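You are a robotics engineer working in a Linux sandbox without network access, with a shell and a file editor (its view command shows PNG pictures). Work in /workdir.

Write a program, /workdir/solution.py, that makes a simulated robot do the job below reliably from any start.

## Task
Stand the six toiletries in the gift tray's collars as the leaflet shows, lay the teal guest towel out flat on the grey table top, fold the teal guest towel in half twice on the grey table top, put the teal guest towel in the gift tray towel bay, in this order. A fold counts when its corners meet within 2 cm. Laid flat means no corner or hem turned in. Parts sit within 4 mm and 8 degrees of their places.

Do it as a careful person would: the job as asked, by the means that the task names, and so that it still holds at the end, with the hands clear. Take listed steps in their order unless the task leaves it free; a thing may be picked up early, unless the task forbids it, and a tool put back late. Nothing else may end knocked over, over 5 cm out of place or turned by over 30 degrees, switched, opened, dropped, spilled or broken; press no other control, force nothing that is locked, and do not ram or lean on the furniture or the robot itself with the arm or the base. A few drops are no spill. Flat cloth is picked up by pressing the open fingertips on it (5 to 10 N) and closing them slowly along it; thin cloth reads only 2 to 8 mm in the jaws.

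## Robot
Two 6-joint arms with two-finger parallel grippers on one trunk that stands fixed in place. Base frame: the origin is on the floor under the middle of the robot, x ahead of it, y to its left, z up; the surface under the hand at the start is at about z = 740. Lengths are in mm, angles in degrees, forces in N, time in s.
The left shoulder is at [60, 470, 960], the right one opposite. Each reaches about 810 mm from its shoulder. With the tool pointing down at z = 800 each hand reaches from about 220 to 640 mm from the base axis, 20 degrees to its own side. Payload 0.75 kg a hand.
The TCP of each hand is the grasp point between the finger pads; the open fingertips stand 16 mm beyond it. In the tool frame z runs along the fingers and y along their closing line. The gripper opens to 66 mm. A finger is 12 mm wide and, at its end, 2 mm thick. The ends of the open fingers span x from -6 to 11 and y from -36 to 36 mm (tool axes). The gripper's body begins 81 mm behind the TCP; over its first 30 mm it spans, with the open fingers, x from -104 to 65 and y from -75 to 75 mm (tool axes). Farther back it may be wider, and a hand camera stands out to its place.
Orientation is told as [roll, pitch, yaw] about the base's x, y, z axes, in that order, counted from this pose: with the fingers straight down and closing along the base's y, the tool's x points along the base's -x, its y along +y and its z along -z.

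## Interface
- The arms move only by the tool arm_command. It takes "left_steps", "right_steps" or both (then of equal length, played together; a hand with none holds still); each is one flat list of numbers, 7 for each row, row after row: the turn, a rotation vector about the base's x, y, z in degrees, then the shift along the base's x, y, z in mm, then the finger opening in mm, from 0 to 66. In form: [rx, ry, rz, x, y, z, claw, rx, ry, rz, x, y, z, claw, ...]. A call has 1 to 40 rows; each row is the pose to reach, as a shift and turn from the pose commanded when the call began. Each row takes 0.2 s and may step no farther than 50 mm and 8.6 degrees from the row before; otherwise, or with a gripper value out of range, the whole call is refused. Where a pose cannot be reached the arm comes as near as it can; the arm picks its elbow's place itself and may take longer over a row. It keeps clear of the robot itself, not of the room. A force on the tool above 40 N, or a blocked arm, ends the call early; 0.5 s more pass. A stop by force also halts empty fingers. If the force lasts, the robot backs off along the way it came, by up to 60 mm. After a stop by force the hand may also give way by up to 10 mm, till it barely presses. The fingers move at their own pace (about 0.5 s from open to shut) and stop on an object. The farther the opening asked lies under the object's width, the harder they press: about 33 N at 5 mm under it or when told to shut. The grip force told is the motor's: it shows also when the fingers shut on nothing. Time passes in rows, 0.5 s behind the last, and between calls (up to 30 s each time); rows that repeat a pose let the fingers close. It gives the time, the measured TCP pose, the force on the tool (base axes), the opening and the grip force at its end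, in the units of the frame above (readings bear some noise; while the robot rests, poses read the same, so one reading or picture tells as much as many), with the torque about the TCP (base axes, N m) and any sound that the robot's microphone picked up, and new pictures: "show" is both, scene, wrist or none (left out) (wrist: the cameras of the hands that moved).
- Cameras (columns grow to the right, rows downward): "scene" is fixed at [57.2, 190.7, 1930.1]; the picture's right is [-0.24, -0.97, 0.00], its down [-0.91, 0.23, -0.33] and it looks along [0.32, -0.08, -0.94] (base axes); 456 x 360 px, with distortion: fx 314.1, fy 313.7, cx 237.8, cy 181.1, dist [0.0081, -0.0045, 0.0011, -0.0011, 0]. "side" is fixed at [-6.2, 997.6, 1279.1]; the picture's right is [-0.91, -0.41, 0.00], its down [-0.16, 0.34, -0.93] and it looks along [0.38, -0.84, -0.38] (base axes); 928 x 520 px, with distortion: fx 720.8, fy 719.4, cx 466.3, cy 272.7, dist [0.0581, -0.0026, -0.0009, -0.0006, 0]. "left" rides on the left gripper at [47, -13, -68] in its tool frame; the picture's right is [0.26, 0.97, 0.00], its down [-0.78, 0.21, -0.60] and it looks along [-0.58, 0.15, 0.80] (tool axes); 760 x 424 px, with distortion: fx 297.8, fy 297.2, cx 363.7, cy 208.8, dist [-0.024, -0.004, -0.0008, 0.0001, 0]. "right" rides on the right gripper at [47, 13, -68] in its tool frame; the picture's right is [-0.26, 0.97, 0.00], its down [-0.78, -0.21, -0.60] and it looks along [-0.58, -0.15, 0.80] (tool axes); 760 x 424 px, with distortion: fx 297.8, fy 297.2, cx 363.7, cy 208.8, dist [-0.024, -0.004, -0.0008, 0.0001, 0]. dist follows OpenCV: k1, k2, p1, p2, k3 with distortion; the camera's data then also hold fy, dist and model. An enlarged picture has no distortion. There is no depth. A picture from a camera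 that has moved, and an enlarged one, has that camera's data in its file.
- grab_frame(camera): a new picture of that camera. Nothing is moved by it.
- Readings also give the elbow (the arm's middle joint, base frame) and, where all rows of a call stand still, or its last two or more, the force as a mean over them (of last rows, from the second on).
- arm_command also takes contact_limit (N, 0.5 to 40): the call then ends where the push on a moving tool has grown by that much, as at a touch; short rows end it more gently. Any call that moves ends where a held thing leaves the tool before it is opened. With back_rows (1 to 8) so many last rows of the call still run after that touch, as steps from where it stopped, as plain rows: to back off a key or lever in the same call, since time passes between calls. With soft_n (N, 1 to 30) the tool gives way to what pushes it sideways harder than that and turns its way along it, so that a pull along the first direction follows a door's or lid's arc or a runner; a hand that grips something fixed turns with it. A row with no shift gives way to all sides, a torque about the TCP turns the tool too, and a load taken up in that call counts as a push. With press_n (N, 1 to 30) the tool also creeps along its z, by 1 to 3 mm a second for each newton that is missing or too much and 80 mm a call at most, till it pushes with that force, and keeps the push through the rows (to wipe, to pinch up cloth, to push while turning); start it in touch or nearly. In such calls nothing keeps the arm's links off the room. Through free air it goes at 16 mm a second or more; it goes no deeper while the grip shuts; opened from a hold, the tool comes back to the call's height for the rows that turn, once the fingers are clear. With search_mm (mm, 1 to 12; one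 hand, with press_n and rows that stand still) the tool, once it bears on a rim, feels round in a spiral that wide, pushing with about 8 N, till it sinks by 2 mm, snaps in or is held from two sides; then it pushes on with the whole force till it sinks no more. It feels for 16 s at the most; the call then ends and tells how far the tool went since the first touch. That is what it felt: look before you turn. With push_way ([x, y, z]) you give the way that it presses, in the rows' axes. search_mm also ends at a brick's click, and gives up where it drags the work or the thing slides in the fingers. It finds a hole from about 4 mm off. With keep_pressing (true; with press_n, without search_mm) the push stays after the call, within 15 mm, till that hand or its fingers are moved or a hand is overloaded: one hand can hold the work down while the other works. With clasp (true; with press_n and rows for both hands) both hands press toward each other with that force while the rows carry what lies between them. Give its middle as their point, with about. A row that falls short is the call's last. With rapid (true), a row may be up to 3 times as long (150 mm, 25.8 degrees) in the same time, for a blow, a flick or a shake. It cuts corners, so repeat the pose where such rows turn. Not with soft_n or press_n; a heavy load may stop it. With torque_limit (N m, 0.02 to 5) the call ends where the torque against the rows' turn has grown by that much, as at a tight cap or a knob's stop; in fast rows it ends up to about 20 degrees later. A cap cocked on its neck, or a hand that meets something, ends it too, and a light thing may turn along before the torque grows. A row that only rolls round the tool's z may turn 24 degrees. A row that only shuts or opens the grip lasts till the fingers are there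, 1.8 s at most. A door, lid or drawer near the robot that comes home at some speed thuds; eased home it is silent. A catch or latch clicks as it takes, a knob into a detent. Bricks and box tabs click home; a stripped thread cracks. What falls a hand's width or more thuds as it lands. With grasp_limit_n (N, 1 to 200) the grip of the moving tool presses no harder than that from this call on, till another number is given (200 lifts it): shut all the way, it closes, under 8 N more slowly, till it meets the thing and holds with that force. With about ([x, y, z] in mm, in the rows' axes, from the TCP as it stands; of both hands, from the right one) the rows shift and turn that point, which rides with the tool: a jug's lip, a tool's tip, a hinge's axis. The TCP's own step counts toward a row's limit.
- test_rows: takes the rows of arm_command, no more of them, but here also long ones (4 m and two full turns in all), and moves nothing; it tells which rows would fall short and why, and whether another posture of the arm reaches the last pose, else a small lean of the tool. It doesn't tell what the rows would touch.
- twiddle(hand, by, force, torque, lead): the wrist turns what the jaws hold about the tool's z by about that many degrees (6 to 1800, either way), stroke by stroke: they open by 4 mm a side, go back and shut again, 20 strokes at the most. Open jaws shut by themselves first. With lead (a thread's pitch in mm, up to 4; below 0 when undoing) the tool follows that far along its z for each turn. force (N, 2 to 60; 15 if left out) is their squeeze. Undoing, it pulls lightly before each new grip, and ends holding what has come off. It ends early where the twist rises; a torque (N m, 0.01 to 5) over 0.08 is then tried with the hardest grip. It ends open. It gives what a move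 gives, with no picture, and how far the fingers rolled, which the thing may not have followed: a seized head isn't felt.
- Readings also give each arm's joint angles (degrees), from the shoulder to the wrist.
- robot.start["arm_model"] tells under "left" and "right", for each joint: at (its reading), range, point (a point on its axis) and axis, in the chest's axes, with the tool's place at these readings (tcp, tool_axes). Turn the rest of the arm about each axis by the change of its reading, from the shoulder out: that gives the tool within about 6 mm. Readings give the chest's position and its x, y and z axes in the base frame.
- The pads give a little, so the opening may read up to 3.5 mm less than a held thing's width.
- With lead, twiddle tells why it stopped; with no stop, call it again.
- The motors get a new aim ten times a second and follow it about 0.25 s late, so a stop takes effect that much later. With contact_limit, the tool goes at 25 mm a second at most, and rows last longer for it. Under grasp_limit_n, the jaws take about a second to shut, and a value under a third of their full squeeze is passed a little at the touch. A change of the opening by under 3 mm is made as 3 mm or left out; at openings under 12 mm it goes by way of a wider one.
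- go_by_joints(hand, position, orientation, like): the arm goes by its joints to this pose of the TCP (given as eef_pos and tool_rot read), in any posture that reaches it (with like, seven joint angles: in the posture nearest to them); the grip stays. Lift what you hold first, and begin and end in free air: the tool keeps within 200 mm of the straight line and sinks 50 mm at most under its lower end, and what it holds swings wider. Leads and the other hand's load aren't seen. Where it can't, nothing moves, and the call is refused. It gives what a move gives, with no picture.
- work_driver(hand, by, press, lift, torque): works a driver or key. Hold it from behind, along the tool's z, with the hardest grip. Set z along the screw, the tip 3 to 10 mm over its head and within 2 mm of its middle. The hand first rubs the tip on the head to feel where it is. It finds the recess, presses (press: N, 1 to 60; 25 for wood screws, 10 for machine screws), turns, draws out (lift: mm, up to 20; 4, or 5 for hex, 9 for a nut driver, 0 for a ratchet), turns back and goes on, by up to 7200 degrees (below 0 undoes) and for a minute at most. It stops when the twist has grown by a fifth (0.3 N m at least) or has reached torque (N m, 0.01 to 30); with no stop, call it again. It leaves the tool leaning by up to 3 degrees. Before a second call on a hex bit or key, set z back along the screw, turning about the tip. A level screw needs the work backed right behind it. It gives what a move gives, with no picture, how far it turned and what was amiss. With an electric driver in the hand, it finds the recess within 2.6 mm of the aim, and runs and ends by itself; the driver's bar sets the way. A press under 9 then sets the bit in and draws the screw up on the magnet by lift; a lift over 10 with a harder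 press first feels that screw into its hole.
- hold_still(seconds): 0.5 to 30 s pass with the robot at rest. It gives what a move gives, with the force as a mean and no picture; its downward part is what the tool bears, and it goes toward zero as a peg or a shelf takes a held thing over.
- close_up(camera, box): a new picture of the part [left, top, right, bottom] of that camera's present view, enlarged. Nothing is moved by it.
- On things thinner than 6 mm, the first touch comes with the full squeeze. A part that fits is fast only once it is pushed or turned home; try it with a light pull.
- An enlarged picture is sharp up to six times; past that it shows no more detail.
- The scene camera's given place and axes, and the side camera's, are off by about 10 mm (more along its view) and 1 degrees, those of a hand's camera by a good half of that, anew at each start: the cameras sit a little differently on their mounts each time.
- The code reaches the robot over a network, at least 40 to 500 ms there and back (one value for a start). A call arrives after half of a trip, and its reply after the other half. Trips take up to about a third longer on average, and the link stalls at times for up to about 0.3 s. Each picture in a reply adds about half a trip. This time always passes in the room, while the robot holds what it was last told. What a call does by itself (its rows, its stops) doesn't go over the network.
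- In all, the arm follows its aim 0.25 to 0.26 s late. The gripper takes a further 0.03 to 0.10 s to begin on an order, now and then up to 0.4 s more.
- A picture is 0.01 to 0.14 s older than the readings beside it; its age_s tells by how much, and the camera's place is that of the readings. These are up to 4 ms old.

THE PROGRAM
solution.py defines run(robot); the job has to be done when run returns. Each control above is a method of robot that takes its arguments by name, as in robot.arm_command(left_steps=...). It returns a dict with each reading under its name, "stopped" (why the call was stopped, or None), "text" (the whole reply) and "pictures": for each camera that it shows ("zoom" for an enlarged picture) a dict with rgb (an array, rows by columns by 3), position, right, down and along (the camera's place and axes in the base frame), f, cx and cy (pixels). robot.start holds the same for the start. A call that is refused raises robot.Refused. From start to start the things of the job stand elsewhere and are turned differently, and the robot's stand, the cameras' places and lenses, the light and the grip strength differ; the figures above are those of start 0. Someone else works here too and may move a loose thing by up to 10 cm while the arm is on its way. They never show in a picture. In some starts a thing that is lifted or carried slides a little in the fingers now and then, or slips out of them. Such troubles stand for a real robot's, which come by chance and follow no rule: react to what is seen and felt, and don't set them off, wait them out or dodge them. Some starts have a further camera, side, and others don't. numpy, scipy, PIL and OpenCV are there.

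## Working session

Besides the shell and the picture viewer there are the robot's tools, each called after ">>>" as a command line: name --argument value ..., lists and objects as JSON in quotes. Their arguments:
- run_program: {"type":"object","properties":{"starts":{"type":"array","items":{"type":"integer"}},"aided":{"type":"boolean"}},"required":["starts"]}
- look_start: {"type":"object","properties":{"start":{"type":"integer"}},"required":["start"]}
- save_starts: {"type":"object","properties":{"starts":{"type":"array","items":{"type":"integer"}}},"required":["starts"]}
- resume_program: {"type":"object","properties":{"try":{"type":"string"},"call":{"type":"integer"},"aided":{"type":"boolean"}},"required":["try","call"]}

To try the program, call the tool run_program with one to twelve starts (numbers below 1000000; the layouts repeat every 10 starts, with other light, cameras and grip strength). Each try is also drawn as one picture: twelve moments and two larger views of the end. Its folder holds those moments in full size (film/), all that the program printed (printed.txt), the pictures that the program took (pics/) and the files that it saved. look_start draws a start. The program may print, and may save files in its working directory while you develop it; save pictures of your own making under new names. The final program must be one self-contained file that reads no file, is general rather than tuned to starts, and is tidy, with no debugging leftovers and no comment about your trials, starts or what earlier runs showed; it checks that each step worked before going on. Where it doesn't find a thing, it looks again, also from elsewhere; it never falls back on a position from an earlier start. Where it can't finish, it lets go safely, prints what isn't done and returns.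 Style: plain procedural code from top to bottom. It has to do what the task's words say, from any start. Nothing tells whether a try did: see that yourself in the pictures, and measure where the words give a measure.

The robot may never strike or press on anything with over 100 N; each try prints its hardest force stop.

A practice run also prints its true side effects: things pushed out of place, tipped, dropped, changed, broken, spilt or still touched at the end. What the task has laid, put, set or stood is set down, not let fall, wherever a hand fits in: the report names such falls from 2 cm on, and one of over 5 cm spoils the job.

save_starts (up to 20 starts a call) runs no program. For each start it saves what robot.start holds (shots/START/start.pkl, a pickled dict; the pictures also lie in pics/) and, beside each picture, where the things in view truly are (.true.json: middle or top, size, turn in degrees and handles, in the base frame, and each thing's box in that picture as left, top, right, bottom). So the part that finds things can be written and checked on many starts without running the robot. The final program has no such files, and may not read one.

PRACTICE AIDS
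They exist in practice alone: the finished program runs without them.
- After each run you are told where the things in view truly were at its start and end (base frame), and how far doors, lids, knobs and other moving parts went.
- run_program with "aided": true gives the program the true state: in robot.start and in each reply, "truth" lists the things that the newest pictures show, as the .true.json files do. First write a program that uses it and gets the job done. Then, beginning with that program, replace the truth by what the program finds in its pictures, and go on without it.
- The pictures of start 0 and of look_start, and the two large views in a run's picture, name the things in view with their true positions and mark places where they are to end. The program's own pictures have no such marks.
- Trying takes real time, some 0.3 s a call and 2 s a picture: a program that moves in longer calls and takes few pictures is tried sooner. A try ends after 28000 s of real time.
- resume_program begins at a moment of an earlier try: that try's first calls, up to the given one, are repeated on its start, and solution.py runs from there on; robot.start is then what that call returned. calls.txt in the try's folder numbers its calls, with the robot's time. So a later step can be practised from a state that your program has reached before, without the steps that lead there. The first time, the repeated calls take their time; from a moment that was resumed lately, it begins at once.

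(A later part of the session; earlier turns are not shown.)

```bash
cd /workdir && wc -l src/*.py && cat src/k_fold.py && cat src/l_run.py
```

```text
   268 src/a_motion.py
   268 src/b_vision.py
   116 src/c_tray.py
   246 src/d_things.py
   114 src/e_room.py
   173 src/f_survey.py
   423 src/g_items.py
   112 src/h_cloth.py
   241 src/i_hold.py
   175 src/j_flat.py
   243 src/k_fold.py
    78 src/l_run.py
  2457 total


# ---------------------------------------------------------------- draping cloth that hangs by its crease
# A course lists the stages of the crease as (x in the frame where it is to lie, height, greatest lean of the hand).
# The more the hand leans, the less the plies slide on each other.

LEANS = (68, 60, 52, 44, 36, 28, 22, 14, 0)
ONTO_TABLE = [(-160, 154, 68), (-100, 124, 68), (-65, 87, 68), (-24, 32, 68), (0, 14, 68)]


def over_edge(distance):
    """The course that lowers the cloth beyond the table's edge, that far off, and draws it in over that edge."""
    start = [(-50, 180, 0), (-50, 60, 0), (10, 40, 22), (50, 30, 44), (130, 30, 60), (220, 30, 60)]
    return [(x - distance, z, lean) for x, z, lean in start] + [(x, 14, 52) for x in np.linspace(290 - distance, 0, 5)]


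def can_be(hand, pose, points):
    return slack(hand, pose) > 3 and trunk_gap(hand, pose) > 0 and clearance(pose, hand_boxes(None, 12), points) > 12


def drape_path(hand, pose, source, target, course, points):
    """The poses in which a hand lifts the crease from the frame source and takes it through the course.
    Gives (cost, poses); the cost is infinite if the arm cannot follow."""
    point, axes = chain(inverse(source), pose)
    spin = wrap(bearing(target[1][:, 0]) - bearing(source[1][:, 0]))

    def stage(middle, lean, share=1.0):
        return chain((middle, turn(Z * spin * share) @ source[1]), (point, turn(Y * lean * share) @ axes))

    leans, middles = [], [placed(target, np.array([x, 0, z])) for x, z, _ in course]
    for middle, (_, _, most) in zip(middles, course):
        leans.append(next((lean for lean in LEANS if lean <= most and can_be(hand, stage(middle, lean), points)), None))
        if leans[-1] is None:
            return np.inf, None
    lifted = raised(source, middles[0][2] + 20)[0]
    path = ([stage(lifted + share * (middles[0] + 20 * Z - lifted), leans[0], share) for share in np.linspace(0, 1, 5)]
            + [stage(middle, lean) for middle, lean in zip(middles, leans)])
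    smooth = np.abs(np.diff([read_joints(hand, pose) for pose in path], axis=0)).max() < 75
    cost = np.mean([most - lean for (_, _, most), lean in zip(course, leans)])
    return cost if smooth and all(can_be(hand, pose, points) for pose in path[:5]) else np.inf, path


def plan_drape(poses, targets):
    """For hands at these poses, the best of the (cost, frame, course) targets, as (frame, paths); None if there is none."""
    points, best = obstacles(heap=False), (np.inf, None)
    middle = np.mean([point for point, _ in poses.values()], axis=0)
    line = np.cross(Z, poses["left"][0] - poses["right"][0]) if len(poses) > 1 else poses["left"][1][:, 1]
    for cost, target, course in sorted(targets, key=lambda entry: entry[0]):
        yaw, paths, total = min(bearing(line), bearing(-line), key=lambda yaw: abs(wrap(yaw - bearing(target[1][:, 0])))), {}, cost
        total += abs(wrap(yaw - bearing(target[1][:, 0]))) / 45
        for hand in sorted(poses, reverse=True):
            if total < best[0]:
                more, paths[hand] = drape_path(hand, poses[hand], (middle, turn(Z * yaw)), target, course, points)
                total += more
        best = min(best, (total, (target, paths)), key=lambda entry: entry[0])
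    return best[1]


def free_places(yaws, xs, ys, reach, half_width):
    """The frames, of these, at which cloth of that size can be drawn down on the bare table."""
    points = obstacles(heap=False)
    points, corners = points[points[:, 2] < TABLE + 45], block((-reach - 8, 10), (-half_width, half_width), (0,))
    frames = [level_pose(values) for values in block(xs, ys, yaws)]
    return [frame for frame in frames if placed(frame, corners)[:, 0].min() > S["near edge"] + 5
            and not (np.abs(placed(inverse(frame), points)[:, :2] + [reach / 2 + 8, 0]) < [reach / 2 + 32, half_width + 15]).all(1).any()]


def leave_crease(hands, ahead):
    """Open the leaning hands with their leading fingers at rest, and take them off the cloth that trails behind them."""
    poses = {hand: hand_pose(hand) for hand in hands}
    backs = {hand: -axes[:, 1] * np.sign(axes[:, 1] @ ahead) for hand, (_, axes) in poses.items()}
    together(*({hand: shifted(hand, 3.7 * row * back) for hand, back in backs.items()} for row in range(1, 5)), widen=8)
    together(*({hand: (point + 16 * ahead + height * Z, axes) for hand, (point, axes) in poses.items()} for height in (30, 100)), pace=14)


def drape(target, paths):
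    """Follow the paths and let the crease go; tells whether the hands kept it till then."""
    stages = [dict(zip(paths, poses)) for poses in zip(*paths.values())]
    together(*stages[:5], pace=20, rest=6)
    S["towel"] = at(placed(target, -75 * X), TABLE)
    if not all(has_cloth(hand) for hand in paths):
        return False
    together(*stages[5:], pace=16)
    kept = all(has_cloth(hand) for hand in paths)
    leave_crease(paths, target[1][:, 0])
    return kept


# ---------------------------------------------------------------- folding

UPPER_SHORT = 8.0  # the first fold leaves the upper ply that much shorter, for the second one rolls it outward
TOWARD_HEMS = 12.0  # pinched that far off its middle, the second crease stays tight on the side of the corners

def take_crease(poses, ends, gape, plies):
    """Look closely at each hand's two ends of the cloth, and pinch it up midway between them; tells whether it was caught."""
    goals, push = dict(poses), 4 + 3 * plies
    for hand in HANDS:
        S["arm"][hand]["claw"] = gape
        if hand not in poses:
            park(hand)
    for i in (0, 1):
        views = {hand: (point + 0.6 * axes[:, 1] * (axes[:, 1] @ (ends[hand][i]["point"] - point)) + 38 * Z, axes)
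                 for hand, (point, axes) in poses.items()}
        if i:
            together(views, pace=30)
        for hand in poses:
            if not i:
                travel(hand, within_reach(hand, views[hand]), pace=42)
            seen = sight_vertex(hand, ends[hand][i], TABLE + PLY * (plies - 0.3))
            if seen is None:
                return False
            goals[hand] = goals[hand][0] + (seen - ends[hand][i]["point"]) / 2 + 1.5 * (plies - 1) * Z, goals[hand][1]
    together({hand: raised(goal, TABLE + 40) for hand, goal in goals.items()}, pace=30)
    come_down(goals, gape, plies, push)
    return gather({hand: 0 * X for hand in poses}, push)


def fold(poses, ends, gape, plies, targets):
    """Lift the cloth by the line midway between its ends, so that the halves hang together, and draw it down at
    one of the targets. Tells whether it got there."""
    if not plan_drape(poses, targets) or not take_crease(poses, ends, gape, plies):
        return False
    poses = {hand: hand_pose(hand) for hand in poses}
    if len(poses) > 1:
        taut = 3 * unit(poses["left"][0] - poses["right"][0])
        poses = {hand: (point + SIDE[hand] * taut, axes) for hand, (point, axes) in poses.items()}
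    together({hand: (point + 45 * Z, axes) for hand, (point, axes) in poses.items()}, pace=12)
    plan = plan_drape(poses, targets)
    return bool(plan) and drape(*plan)


def fold_once(loop, hems):
    """Fold the flat towel in half, its long hems on each other; tells whether that was carried through."""
    places = free_places((0, 170, 180, 190), np.arange(335, 456, 15), np.arange(35, 141, 15), 138, 178)
    targets = [(abs(wrap(bearing(axes[:, 0]), 180)) / 4 + length(point - [410, 110, TABLE]) / 30, (point, axes), ONTO_TABLE)
               for point, axes in places]
    poses = side_hold(loop, hems)
    plan = plan_drape(poses, targets)
    if not plan:
        return False
    S["open side"] = -np.sign(plan[0][1][0, 0]) * X
    poses = {hand: (point + UPPER_SHORT / 2 * S["open side"], axes) for hand, (point, axes) in poses.items()}
    targets = [target for target in targets if target[1][1][:, 0] @ S["open side"] < 0]
    return fold(poses, dict(left=hems[3]["ends"], right=hems[1]["ends"][::-1]), 40.0, 1, targets)


def fold_again(loop):
    """Fold the doubled towel end on end, and lay it in line with the towel bay, where the right hand can take its
    crease; tells whether that was carried through."""
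    hems = oblong(loop)
    ends, sides = [midway(loop, hem) for hem in hems[1::2]], [midway(loop, hem) for hem in hems[::2]]
    along, middle = unit(ends[1]["point"] - ends[0]["point"]), (sides[0]["point"] + sides[1]["point"]) / 2
    middle += along * (((ends[0]["point"] + ends[1]["point"]) / 2 - middle) @ along)
    middle += TOWARD_HEMS * unit(S["open side"] - along * (S["open side"] @ along))
    park("right")
    options = pinches("left", dict(point=middle, inward=np.cross(along, Z)), 0, ALONG)
    lane, targets = placed(S["tray"], BAY * X)[0] + TOWARD_HEMS * S["open side"][0], []
    for point, axes in free_places((-90,), lane + np.arange(-90, 61, 30), np.arange(10, 131, 20), 175, 80 + TOWARD_HEMS):
        spots = point + (SCOOP_ASIDE - TOWARD_HEMS) * S["open side"] + [12 * X, -12 * X - 20 * Y]
        effort = max(min([cost for cost, _ in scoops(dict(point=spot, inward=Y))] + [np.inf]) for spot in spots)
        targets.append((effort / 2 + abs(point[0] - lane) / 10, (point, axes), over_edge(S["left edge"] - point[1])))
    return bool(options) and fold(dict(left=options[0][1]), dict(left=ends), 60.0, 2, targets)


def lies_folded(loop, folds):
    """Whether the outline is that of the towel after so many folds, with no ply standing out."""
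    excess = np.sort(cv2.minAreaRect(loop[:, :2].astype(np.float32))[1]) - [TOWEL[0] / 2, TOWEL[1] / folds]
    return (-22 < excess).all() and (excess < 24).all() and bool(oblong(loop) if folds == 1 else hems_of(loop))


# ---------------------------------------------------------------- into the tray

RAMP = [(0, 52), (-50, 36)]
SCOOP_ASIDE = 0.0
SCOOP_BITE, SCOOP_HEIGHT = 42.0, 18.0  # where the inner finger presses on the four plies


def scoops(spot):
    """The poses in which the right hand can take the folded towel by this spot on its crease, the best first."""
    for dip in (40, 33):
        options = [(cost + 40 - dip, pose) for cost, pose in pinches("right", spot, SCOOP_BITE - 8, SQUARE_ON, dip)]
        if options and pinches("right", spot, SCOOP_BITE - 30, SQUARE_ON[::3], 17):
            return options
    return []


def scoop(spot, axes):
    """Take all four plies by their crease. The hand rolls toward these axes while it closes, so that the outer
    finger stays on the table and gets under the plies. Tells whether they were caught."""
    jaws = unit(axes[:, 1] * [1, 1, 0]) * np.sign(axes[:, 1] @ spot["inward"])
    steepest = np.degrees(np.arcsin(abs(axes[2, 1])))

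    def rolled(inner, width):
        dip, hinge = min(np.degrees(np.arcsin(SCOOP_HEIGHT / width)), steepest), np.cross(jaws, Z)
        return inner - turn(hinge * dip) @ jaws * width / 2, turn(hinge * (dip - steepest)) @ axes

    point, start = rolled(spot["point"] + SCOOP_BITE * spot["inward"] + SCOOP_HEIGHT * Z, 62)
    if not touch_cloth(dict(right=(point - 7 * Z, start)), dict(right=spot), 62.0, 4):
        return False
    inner = hand_pose("right")[0] + 31 * start[:, 1] * np.sign(start[:, 1] @ jaws)
    go("right", *(rolled(inner, width) for width in range(58, 25, -4)), widen=-4, press_n=8, push_way=[0, 0, -1])
    return gather(dict(right=jaws), 8)


def bay_path(pose, way):
    """The poses in which the right hand, from this one, draws the towel that trails behind it from that bearing
    along the table, over the tray's rim and into the towel bay."""
    point, axes = pose
    start = placed(inverse(S["tray"]), point)[1]
    in_line = np.clip(300, start - 110, start - 30)
    corners = [at(point, TABLE + 18)] + [placed(S["tray"], np.array([BAY + SCOOP_ASIDE * S["open side"][0], y, z])) for y, z in (
        (in_line, 24), (min(in_line - 30, 270), 56), *RAMP, (-70, 24))]
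    tail, path = point - 105 * heading(way), [(corners[0], axes)]
    for first, last in zip(corners, corners[1:]):
        for spot in np.linspace(first, last, int(length(last - first) / 30) + 2)[1:]:
            tail = spot - 105 * heading(bearing(spot - tail))
            path.append((spot, turn(Z * wrap(bearing(spot - tail) - way)) @ axes))
    return path


def put_in(loop):
    """Take the folded towel by its crease and draw it into the towel bay; tells whether it was taken."""
    park("left")
    regain_tray()
    hem, points = max(hems_of(loop), key=lambda hem: hem["inward"][1]), obstacles(heap=False)
    aside = SCOOP_ASIDE * np.sign(hem["along"] @ S["open side"]) * hem["along"]
    spot, way = moved(midway(loop, hem), aside, hem["inward"]), bearing(-hem["inward"])
    options = [pose for _, pose in scoops(spot) if all(
        slack("right", here) > 0 and clearance(here, hand_boxes(None, 12), points) > 1 for here in bay_path(pose, way)[1:])]
    if not options or not scoop(spot, options[0][1]):
        return False
    together(*(dict(right=pose) for pose in bay_path(hand_pose("right"), way)), pace=16)
    leave_crease(["right"], -S["tray"][1][:, 1])
    S["towel"] = at(placed(S["tray"], BAY * X), TABLE)
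    return True


def lies_in_bay():
    """Whether the towel, seen from above, lies within the towel bay and has a quarter of its size."""
    regain_tray()
    cells = MAP_LOW + 2.0 * np.argwhere(towel_map([look("right")], TABLE + 28, 2.0))
    cells = placed(inverse(S["tray"]), np.insert(cells, 2, TABLE, axis=1))
    return 0.17 < 4 * len(cells) / np.prod(TOWEL) < 0.34 and (np.abs(cells[:, :2] - [BAY, 0]) < [103, 138]).all()


# ---------------------------------------------------------------- the job

TOWEL_STEPS = ["lay the towel out flat", "fold the towel in half", "fold the towel in half again", "put the towel in its bay"]


def empty_hands():
    """Set down whatever either hand still holds."""
    for hand in HANDS:
        if hand in S["held"]:
            set_down(hand)
        elif has_cloth(hand):
            put_down(hand)


def pack_towel():
    """Take the towel through its steps, checking its outline before each. A step that leaves it as it was is
    tried again; one that spoils it, or that keeps failing, leads back to laying it flat."""
    S.update(towel=at(S["heap"].mean(0), TABLE) if len(S["heap"]) else np.array([400, 0, TABLE]), heap=np.empty((0, 3)))
    find_table_edges()
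    park("left")
    choose_place()
    failures = 0
    for _ in range(40):
        if S["towel steps"] < 2:
            S["towel steps"] = 0
            loop, hems = lay_flat(least=int(failures > 1))
            S["towel steps"] = 1
            worked = fold_once(loop, hems)
        else:
            folds = S["towel steps"] - 1
            loop = survey_towel(2 * folds)[1]
            if failures > 2 or not lies_folded(loop, folds):
                S["towel steps"], failures = 0, 0
                continue
            worked = fold_again(loop) if folds == 1 else put_in(loop) and lies_in_bay()
        empty_hands()
        S["towel steps"] += bool(worked)
        failures = 0 if worked else failures + 1
        if S["towel steps"] == len(TOWEL_STEPS):
            return
    raise GiveUp("the towel does not come to lie folded in its bay")


def stand_clear():
    """End with both hands empty, open and out of the way."""
    try:
        empty_hands()
        set_claws({hand: 66 for hand in HANDS})
        for hand in HANDS:
            park(hand)
    except (GiveUp, S["robot"].Refused):
        move({hand: [raised(hand_pose(hand), TABLE + 200)] for hand in HANDS if hand not in S["held"]})


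def run(robot):
    S.clear()
    S.update({"leaflet": None, "item": {}, "heap": np.empty((0, 3)), "collar": {name: name for name in ITEMS},
              "packed": [], "ruled out": [], "failed poses": [], "misses": [],
              "towel steps": 0, "laid": 0.0, "dice": np.random.default_rng(0)})
    set_up_arms(robot)
    set_up_cameras(robot)
    learn_balance(view_of("scene", robot.start["pictures"]["scene"]))
    try:
        learn_the_rig()
        take_stock()
        read_leaflet()
        for name in ITEMS:
            pack(name)
        pack_towel()
        for name in ITEMS:
            check_collars([name])
    except (GiveUp, robot.Refused) as trouble:
        print("Stopped:", trouble)
    stand_clear()
    undone = ["stand the %s in its collar" % name for name in ITEMS if name not in S["packed"]] + TOWEL_STEPS[S["towel steps"]:]
    print("Not done: " + "; ".join(undone) if undone else "All done.")
```

```bash
cd /workdir && cat src/h_cloth.py src/i_hold.py
```

```text
# ---------------------------------------------------------------- the towel's outline

TOWEL, PLY = (292.0, 351.0), 6.0


def outline_of(cloth, low, cell):
    """Points 2 mm apart around a map's patch, anticlockwise."""
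    contour = max(cv2.findContours(cloth.astype(np.uint8), cv2.RETR_EXTERNAL, cv2.CHAIN_APPROX_NONE)[0], key=len)
    loop = low + cell * contour[:, 0, ::-1]
    loop = (np.roll(loop, 1, axis=0) + loop + np.roll(loop, -1, axis=0)) / 3
    loop = np.r_[loop, loop[:1]]
    way = np.r_[0, np.cumsum(np.linalg.norm(np.diff(loop, axis=0), axis=1))]
    marks = np.arange(0, way[-1], 2.0)
    return np.c_[np.interp(marks, way, loop[:, 0]), np.interp(marks, way, loop[:, 1]), np.full(len(marks), TABLE)]


def area_of(loop):
    """The share of the whole towel's area that the outline holds."""
    return cv2.contourArea(loop[:, :2].astype(np.float32)) / np.prod(TOWEL)


def spot_on(loop, point, inward, reach=28):
    """The outline's spot nearest to the point, with the direction inward and that many points of the rim either side."""
    rim = np.roll(loop, reach - np.linalg.norm(loop - point, axis=1).argmin(), axis=0)[:2 * reach + 1]
    return dict(point=rim[reach], inward=inward, rim=rim - rim[reach])


def moved(spot, shift, inward):
    """A spot beside this one that is known by the same rim."""
    return dict(point=spot["point"] + shift, inward=inward, rim=spot["rim"] - shift)


def sharpened(vertex):
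    """The vertex as the crossing of the two straight hems beside it, if it is a square corner."""
    arms = vertex["rim"][20::-1], vertex["rim"][36:]
    (a, b), (along_a, along_b) = (arm.mean(0) for arm in arms), (unit(arm[-7:].mean(0) - arm[:7].mean(0)) for arm in arms)
    sine = np.cross(along_b, along_a)[2]
    shift = a + along_a * np.cross(along_b, b - a)[2] / max(sine, 0.1)
    if sine < 0.93 or length(shift) > 11:
        return dict(vertex, square=False)
    steps = np.arange(0.0, 57, 2)[:, None]
    return dict(vertex, square=True, point=vertex["point"] + shift, rim=np.r_[along_a * steps[:0:-1], along_b * steps])


def vertices(loop, bluntest=150):
    """The outline's convex spots, each also with its index and its angle."""
    ahead, behind = (np.roll(loop, shift, axis=0) - loop for shift in (-18, 18))
    angles = np.degrees(np.arctan2(np.cross(ahead, behind)[:, 2], np.sum(ahead * behind, 1))) % 360
    least = np.min([np.roll(angles, shift) for shift in range(-12, 13)], axis=0)
    return [sharpened(dict(spot_on(loop, loop[i], unit(unit(ahead[i]) + unit(behind[i]))), index=i, angle=angles[i]))
            for i in np.flatnonzero((angles == least) & (angles < bluntest))]


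def hems_of(loop):
    """The straight stretches of the outline between two vertices, each with its ends, direction, length and bulge."""
    corners, hems = vertices(loop), []
    for first, last in zip(corners, corners[1:] + corners[:1]):
        run = np.roll(loop, -first["index"], axis=0)[:(last["index"] - first["index"]) % len(loop) + 1]
        span = last["point"] - first["point"]
        hem = dict(ends=(first, last), middle=run[len(run) // 2], along=unit(span), inward=np.cross(Z, unit(span)),
                   length=length(span), bulge=np.abs(np.cross(run - first["point"], unit(span))[:, 2]).max())
        if hem["bulge"] < 22 and hem["length"] > 90:
            hems.append(hem)
    return hems


def oblong(loop):
    """The near, right, far and left hem, if the outline has four straight ones with square corners; else None."""
    hems = hems_of(loop)
    if len(hems) != 4 or not all(end["square"] for hem in hems for end in hem["ends"]):
        return None
    first = int(np.argmax([hem["inward"][0] for hem in hems]))
    return hems[first:] + hems[:first]


def shade(views, points, inward):
    """How much darker it is just outside the points than just inside them, as at a ply's edge that faces a camera."""
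    darker = []
    for view in views:
        green = np.where(behind_fingers(view), np.nan, view["rgb"][..., 1]).astype(np.float32)
        outside, inside = (sample(green, project(view, points + offset * inward)) for offset in (-3, 6))
        darker.append(np.nan_to_num(1 - outside / (inside + 1)))
    return np.max(darker, axis=0)


def stand_off(middle):
    """Open both hands and take them high up on either side of the point, looking at it."""
    for hand in HANDS:
        S["arm"][hand]["claw"] = 66.0
    move({hand: [raised(hand_pose(hand), 880)] for hand in HANDS}, pace=42)
    for hand in HANDS if middle[1] > 0 else HANDS[::-1]:
        y = np.clip(middle[1], -120, 150) + SIDE[hand] * 290
        travel(hand, (np.array([np.clip(middle[0] - 60, 290, 330), y, 1130]), attitude(-SIDE[hand] * 88, 10)), pace=42)


def survey_towel(plies=1):
    """Both hands' views of the towel, which lies in that many plies, and its outline."""
    for _ in range(3):
        stand_off(S["towel"])
        views = [look(hand) for hand in HANDS]
        cloth = towel_map(views, TABLE + PLY * plies / 2, 2.0)
        if cloth.sum() < 1000:
            cloth = towel_map([look("scene")], TABLE + PLY, 2.0)
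            if cloth.sum() < 1000:
                break
            views = []
        last, S["towel"] = S["towel"], at(MAP_LOW + 2.0 * np.argwhere(cloth).mean(0), TABLE)
        if views and length(S["towel"] - last) < 110:
            return views, outline_of(cloth, MAP_LOW, 2.0)
    raise GiveUp("the towel is nowhere to be seen")


# ---------------------------------------------------------------- holding cloth

ANY_WAY = block((0, 180), (0, -15, 15, -30, 30, -45, 45), (-30, -15, 0, 15, 30, 42))  # facing, askew and tilt of a pinch
ACROSS = block((-90, 90), np.arange(-40, 41, 10), (-15, 0, 15, 25, 33, 40))
ALONG = block((0, 180), (0,), np.arange(-35, 43, 7))  # pinches whose fingers close along a hem
SQUARE_ON = block((-90, 90), (0,), (0, -10, 10))  # pinches whose fingers close across it


def sight_vertex(hand, vertex, z):
    """Where the hand's camera has the vertex from close by; None if it is not there."""
    view, rim = look(hand), vertex["rim"]
    teal = np.minimum(tint(view["rgb"], TEAL, 2.0), 0.09) + np.where(behind_fingers(view), np.nan, 0).astype(np.float32)
    along = unit(rim[6:] - rim[:-6])
    pose, share, _ = fit_edges(view, (at(vertex["point"], z), np.eye(3)),
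                               lambda _: [(teal, 0.02, rim[3:-3], along, np.cross(along, Z))],
                               (16, 10, 6, 4), [0.05, 0.05, 3, 12, 12, 0.05], within=3)
    return at(pose[0], TABLE) if share > 0.4 else None


def yaw_of(hand):
    """Where the hand would face if it stood upright, counted on from where its arm points."""
    point, axes = hand_pose(hand)
    lean = np.cross(axes[:, 2], -Z)
    axes = turn(unit(lean) * np.degrees(np.arccos(-axes[2, 2]))) @ axes
    return facing(hand, point) + wrap(bearing(-axes[:, 0]) - facing(hand, point))


def leaning(hand, point, yaw, points):
    """The pose at the point, facing yaw, that leans no more than reach and room ask for."""
    outward, best = heading(facing(hand, point)), (-np.inf, None)
    for lean in range(0, 76, 5):
        for way in (outward, -X, X) if lean else (X,):
            pose = point, turn(np.cross(way, Z) * lean) @ attitude(yaw)
            margin = min(slack(hand, pose) - 10, trunk_gap(hand, pose) - 5, clearance(pose, hand_boxes(None, 10), points) - 12)
            best = max(best, (margin, pose), key=lambda entry: entry[0])
        if best[0] > 0:
            break
    return best[1]


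def over(pose, height=70):
    """The pose from which the hand sees the spot that it is to pinch."""
    return pose[0] + height * Z + (0.2 * height) * unit(pose[1][:, 0] * [1, 1, 0]), pose[1]


def pinches(hand, vertex, inset, ways=ANY_WAY, dip=0):
    """The poses in which the hand can pinch the cloth that far in from the vertex, as (cost, pose), the best first."""
    point, found = at(vertex["point"] + inset * vertex["inward"], TABLE + PLY), []
    points = np.r_[obstacles(heap=False), other_hand(hand)]
    for about, askew, tilt in ways:
        pose = point, turn(np.cross(vertex["inward"], Z) * dip) @ attitude(bearing(vertex["inward"]) + about + askew, tilt)
        spare = min(slack(hand, pose), slack(hand, over(pose)))
        if spare > 4 and min(trunk_gap(hand, pose), trunk_gap(hand, over(pose))) > 0:
            room = min(clearance(here, hand_boxes(None, 66), points) for here in (pose, over(pose)))
            if room > 5:
                found.append((abs(askew) / 15 + abs(tilt) / 20 + abs(read_joints(hand, pose)[5]) / 90
                              + max(0, 10 - spare) / 4 + max(0, 20 - room) / 8, pose))
    return sorted(found, key=lambda entry: entry[0])


def hands_apart(poses):
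    """The gap between the two hands at these poses."""
    return clearance(poses["left"], hand_boxes(None, 66), placed(poses["right"], PALM_SKIN))


def two_pinches(pair, *how):
    """The best poses for the left and the right hand on these two vertices, as (cost, poses); None if there are none."""
    options = [(a[0] + b[0], dict(left=a[1], right=b[1]))
               for b in pinches("right", pair["right"], *how)[:12] for a in pinches("left", pair["left"], *how)[:12]]
    for cost, poses in sorted(options, key=lambda entry: entry[0]):
        if hands_apart(poses) > 25 and hands_apart({hand: over(pose) for hand, pose in poses.items()}) > 15:
            return cost, poses
    return None


def best_pair(pairs, *how):
    """Of these (cost, spot, spot), the pair that the hands can best pinch, as (poses, spots); None if there is none."""
    best = np.inf, None
    for cost, *spots in sorted(pairs, key=lambda entry: entry[0]):
        pair = dict(zip(HANDS, sorted(spots, key=lambda spot: -spot["point"][1])))
        found = cost < best[0] and two_pinches(pair, *how)
        if found and cost + found[0] < best[0]:
            best = cost + found[0], (found[1], pair)
    return best[1]


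def together(*stages, **options):
    """Take the hands through these stages, each of which has a pose for each hand; go on if cloth slips from one."""
    for _ in range(3):
        stopped = move({hand: [stage[hand] for stage in stages] for hand in stages[0]}, **options)
        if "held thing" not in (stopped or ""):
            break
        gaps = [sum(length(pose[0] - hand_pose(hand)[0]) for hand, pose in stage.items()) for stage in stages]
        stages = stages[int(np.argmin(gaps)):]


def has_cloth(hand):
    return S["arm"][hand]["claw"] == 0 and opening(hand) > 1.0


def along_jaws(hand, way):
    """The part of a level direction that lies along the fingers' closing line."""
    line = unit(hand_pose(hand)[1][:, 1] * [1, 1, 0])
    return line * (line @ unit(way * [1, 1, 0]))


def press(slides, widths, push):
    """Press the fingertips on the cloth while they go through these openings and each hand follows them along its slide."""
    command(press_n=push, push_way=[0, 0, -1], **{hand + "_steps": [
        float(v) for width in widths for v in (0, 0, 0, *slide * (widths[0] - width) / 2, width)] for hand, slide in slides.items()})


def come_down(goals, gape, plies, push):
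    """Set the fingertips, that far apart, on that many plies."""
    for hand in goals:
        S["arm"][hand]["claw"] = gape
    above = {hand: (point + (10 + PLY * plies) * Z, axes) for hand, (point, axes) in goals.items()}
    together(above, pace=16)
    settle(above, within=2.5, tries=2)
    together(goals, pace=6)
    press({hand: 0 * X for hand in goals}, [gape] * 5, push)


def touch_cloth(goals, spots, gape, plies):
    """Look again at each hand's spot and press the open fingertips on the cloth there. Gives for each hand how far
    from its spot the inner finger is, or None if the cloth is not there."""
    for hand in HANDS:
        if hand not in goals and not has_cloth(hand):
            park(hand)
    try:
        for hand, pose in goals.items():
            S["arm"][hand]["claw"] = 66.0
            travel(hand, over(pose), pace=42)
    except GiveUp:
        return None
    seen = {hand: sight_vertex(hand, spots[hand], TABLE + PLY * (plies - 0.5)) for hand in goals}
    if any(point is None for point in seen.values()):
        return None
    come_down({hand: (point + seen[hand] - spots[hand]["point"] + 3 * (plies - 1) * Z, axes)
               for hand, (point, axes) in goals.items()}, gape, plies, 7 + (plies > 1))
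    offsets = {}
    for hand in goals:
        tip = hand_pose(hand)[0]
        close = sight_vertex(hand, dict(spots[hand], point=seen[hand]), tip[2] + PLY * plies / 3)
        offsets[hand] = tip + gape / 2 * unit(along_jaws(hand, spots[hand]["inward"])) - (seen[hand] if close is None else close)
    return offsets


def gather(slides, push):
    """Close the pressed fingertips along the cloth; tells whether all these hands caught it, and if not, lets go."""
    press(slides, [*np.linspace(S["arm"][next(iter(slides))]["claw"], 0, 9), 0], push)
    set_claws({hand: 0 for hand in slides})
    for hand in slides:
        S["arm"][hand]["lag"] = np.zeros(6)
    if all(has_cloth(hand) for hand in slides):
        return True
    release({hand: -slide for hand, slide in slides.items()})
    return False


def pinch(goals, spots, gape=40.0, plies=1):
    """Pinch the cloth up at each hand's spot. On several plies, and toward another hand, the inner finger stays
    where it is and pins the cloth. Gives how far from its spot that finger pressed, or None if nothing was caught."""
    offsets = touch_cloth(goals, spots, gape, plies)
    middle = np.mean([point for point, _ in goals.values()], axis=0)
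    slides = {hand: spots[hand]["inward"] if plies > 1 else along_jaws(hand, middle - goals[hand][0]) for hand in goals}
    return offsets if offsets and gather(slides, 7 + (plies > 1)) else None


def choose_place():
    """Settle the flat towel's lane and the x of its near hem, so that the right hand can best reach its far hem."""
    places = []
    for y, near, _ in block(np.arange(100, 161, 15), np.maximum((230, 221, 212), S["near edge"] + 12), (0,)):
        spots = [dict(point=np.array([near + TOWEL[0] + farther, y + aside - 150, TABLE]), inward=-X)
                 for farther, aside in ((-8, 0), (0, 0), (10, -8), (10, 8))]
        costs = [min([cost for cost, _ in pinches("right", spot, 8, ACROSS)] + [15]) for spot in spots]
        places.append((np.mean(costs) - near / 15, y, near))
    S["place"] = min(places)[1:]


def sweep(paths, spin=0.0, **options):
    """Take the fingertips, which hold cloth, through these points, and turn the hands by spin as far as they can."""
    points, poses = obstacles(heap=False), {}
    corners = {hand: [hand_pose(hand)[0], *path] for hand, path in paths.items()}
    counts = np.max([np.linalg.norm(np.diff(path, axis=0), axis=1) for path in corners.values()], axis=0) // 60 + 1
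    for hand, path in corners.items():
        spots = np.concatenate([np.linspace(a, b, int(count) + 1)[1:] for a, b, count in zip(path, path[1:], counts)])
        ahead = facing(hand, path[-1])
        yaws = np.linspace(yaw_of(hand), np.clip(yaw_of(hand) + spin, ahead - 145, ahead + 145), len(spots) + 1)[1:]
        poses[hand] = [leaning(hand, spot, yaw, points) for spot, yaw in zip(spots, yaws)]
    together(*(dict(zip(poses, stage)) for stage in zip(*poses.values())), **options)


def release(ways, comb=0, height=70):
    """Open the hands, each shifting its way so that the finger behind stays where it is. Let that finger comb
    the hem out by that many mm, and lift the hands off."""
    together(*({hand: shifted(hand, (4.5 * way + 0.7 * Z) * row) for hand, way in ways.items()} for row in range(1, 5)),
             widen=10.5)
    if comb:
        together({hand: shifted(hand, comb * way + 4 * Z) for hand, way in ways.items()}, pace=8)
    together({hand: shifted(hand, height * Z) for hand in ways}, pace=15)


def abreast(gap, *stages):
    """Paths for both hands, that far apart on either side of the towel's lane, through these (x, height)."""
    return {hand: [np.array([x, S["place"][0] + SIDE[hand] * gap / 2, TABLE + height]) for x, height in stages]
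            for hand in HANDS}


def lift_abreast(gap, height):
    """Lift the cloth that both hands hold over the lane, turning them about their middle; tells whether both kept it."""
    left, right = (hand_pose(hand)[0] + 110 * Z for hand in HANDS)
    (y, near), middle, span = S["place"], (left + right) / 2, left - right
    spin, shift = 90 - bearing(span), np.array([near + 110, y, TABLE + height]) - middle
    change = gap * heading(bearing(span)) - span
    sweep({hand: [middle + share * shift + SIDE[hand] * turn(Z * spin * share) @ (span + share * change) / 2
                  for share in (0, 0.25, 0.5, 0.75, 1)] for hand in HANDS}, spin, pace=26)
    return all(has_cloth(hand) for hand in HANDS)


def spread_out(gap, away):
    """Lift the cloth that both hands hold and draw it down on the table, away from the robot or toward it.
    Tells whether both hands kept it to the end."""
    y, near = S["place"]
    if away:
        start, end = near - 5, near + 278
        way = (start + 50, 220), (end - 30, 50)
    else:
        start, end = near + 302, near + 19
        way = (start - 85, 227), (end + 35, 50)
    if not lift_abreast(gap - 12, 360):
        return False
    sweep(abreast(gap, (start, 300), (start, 268)), pace=22, rest=5)
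    if not all(has_cloth(hand) for hand in HANDS):
        return False
    sweep(abreast(gap, *way, (end, 12)), pace=30)
    release({hand: along_jaws(hand, SIDE[hand] * Y) for hand in HANDS})
    S.update(towel=np.array([near + 150, y, TABLE]), laid=end)
    return True
```

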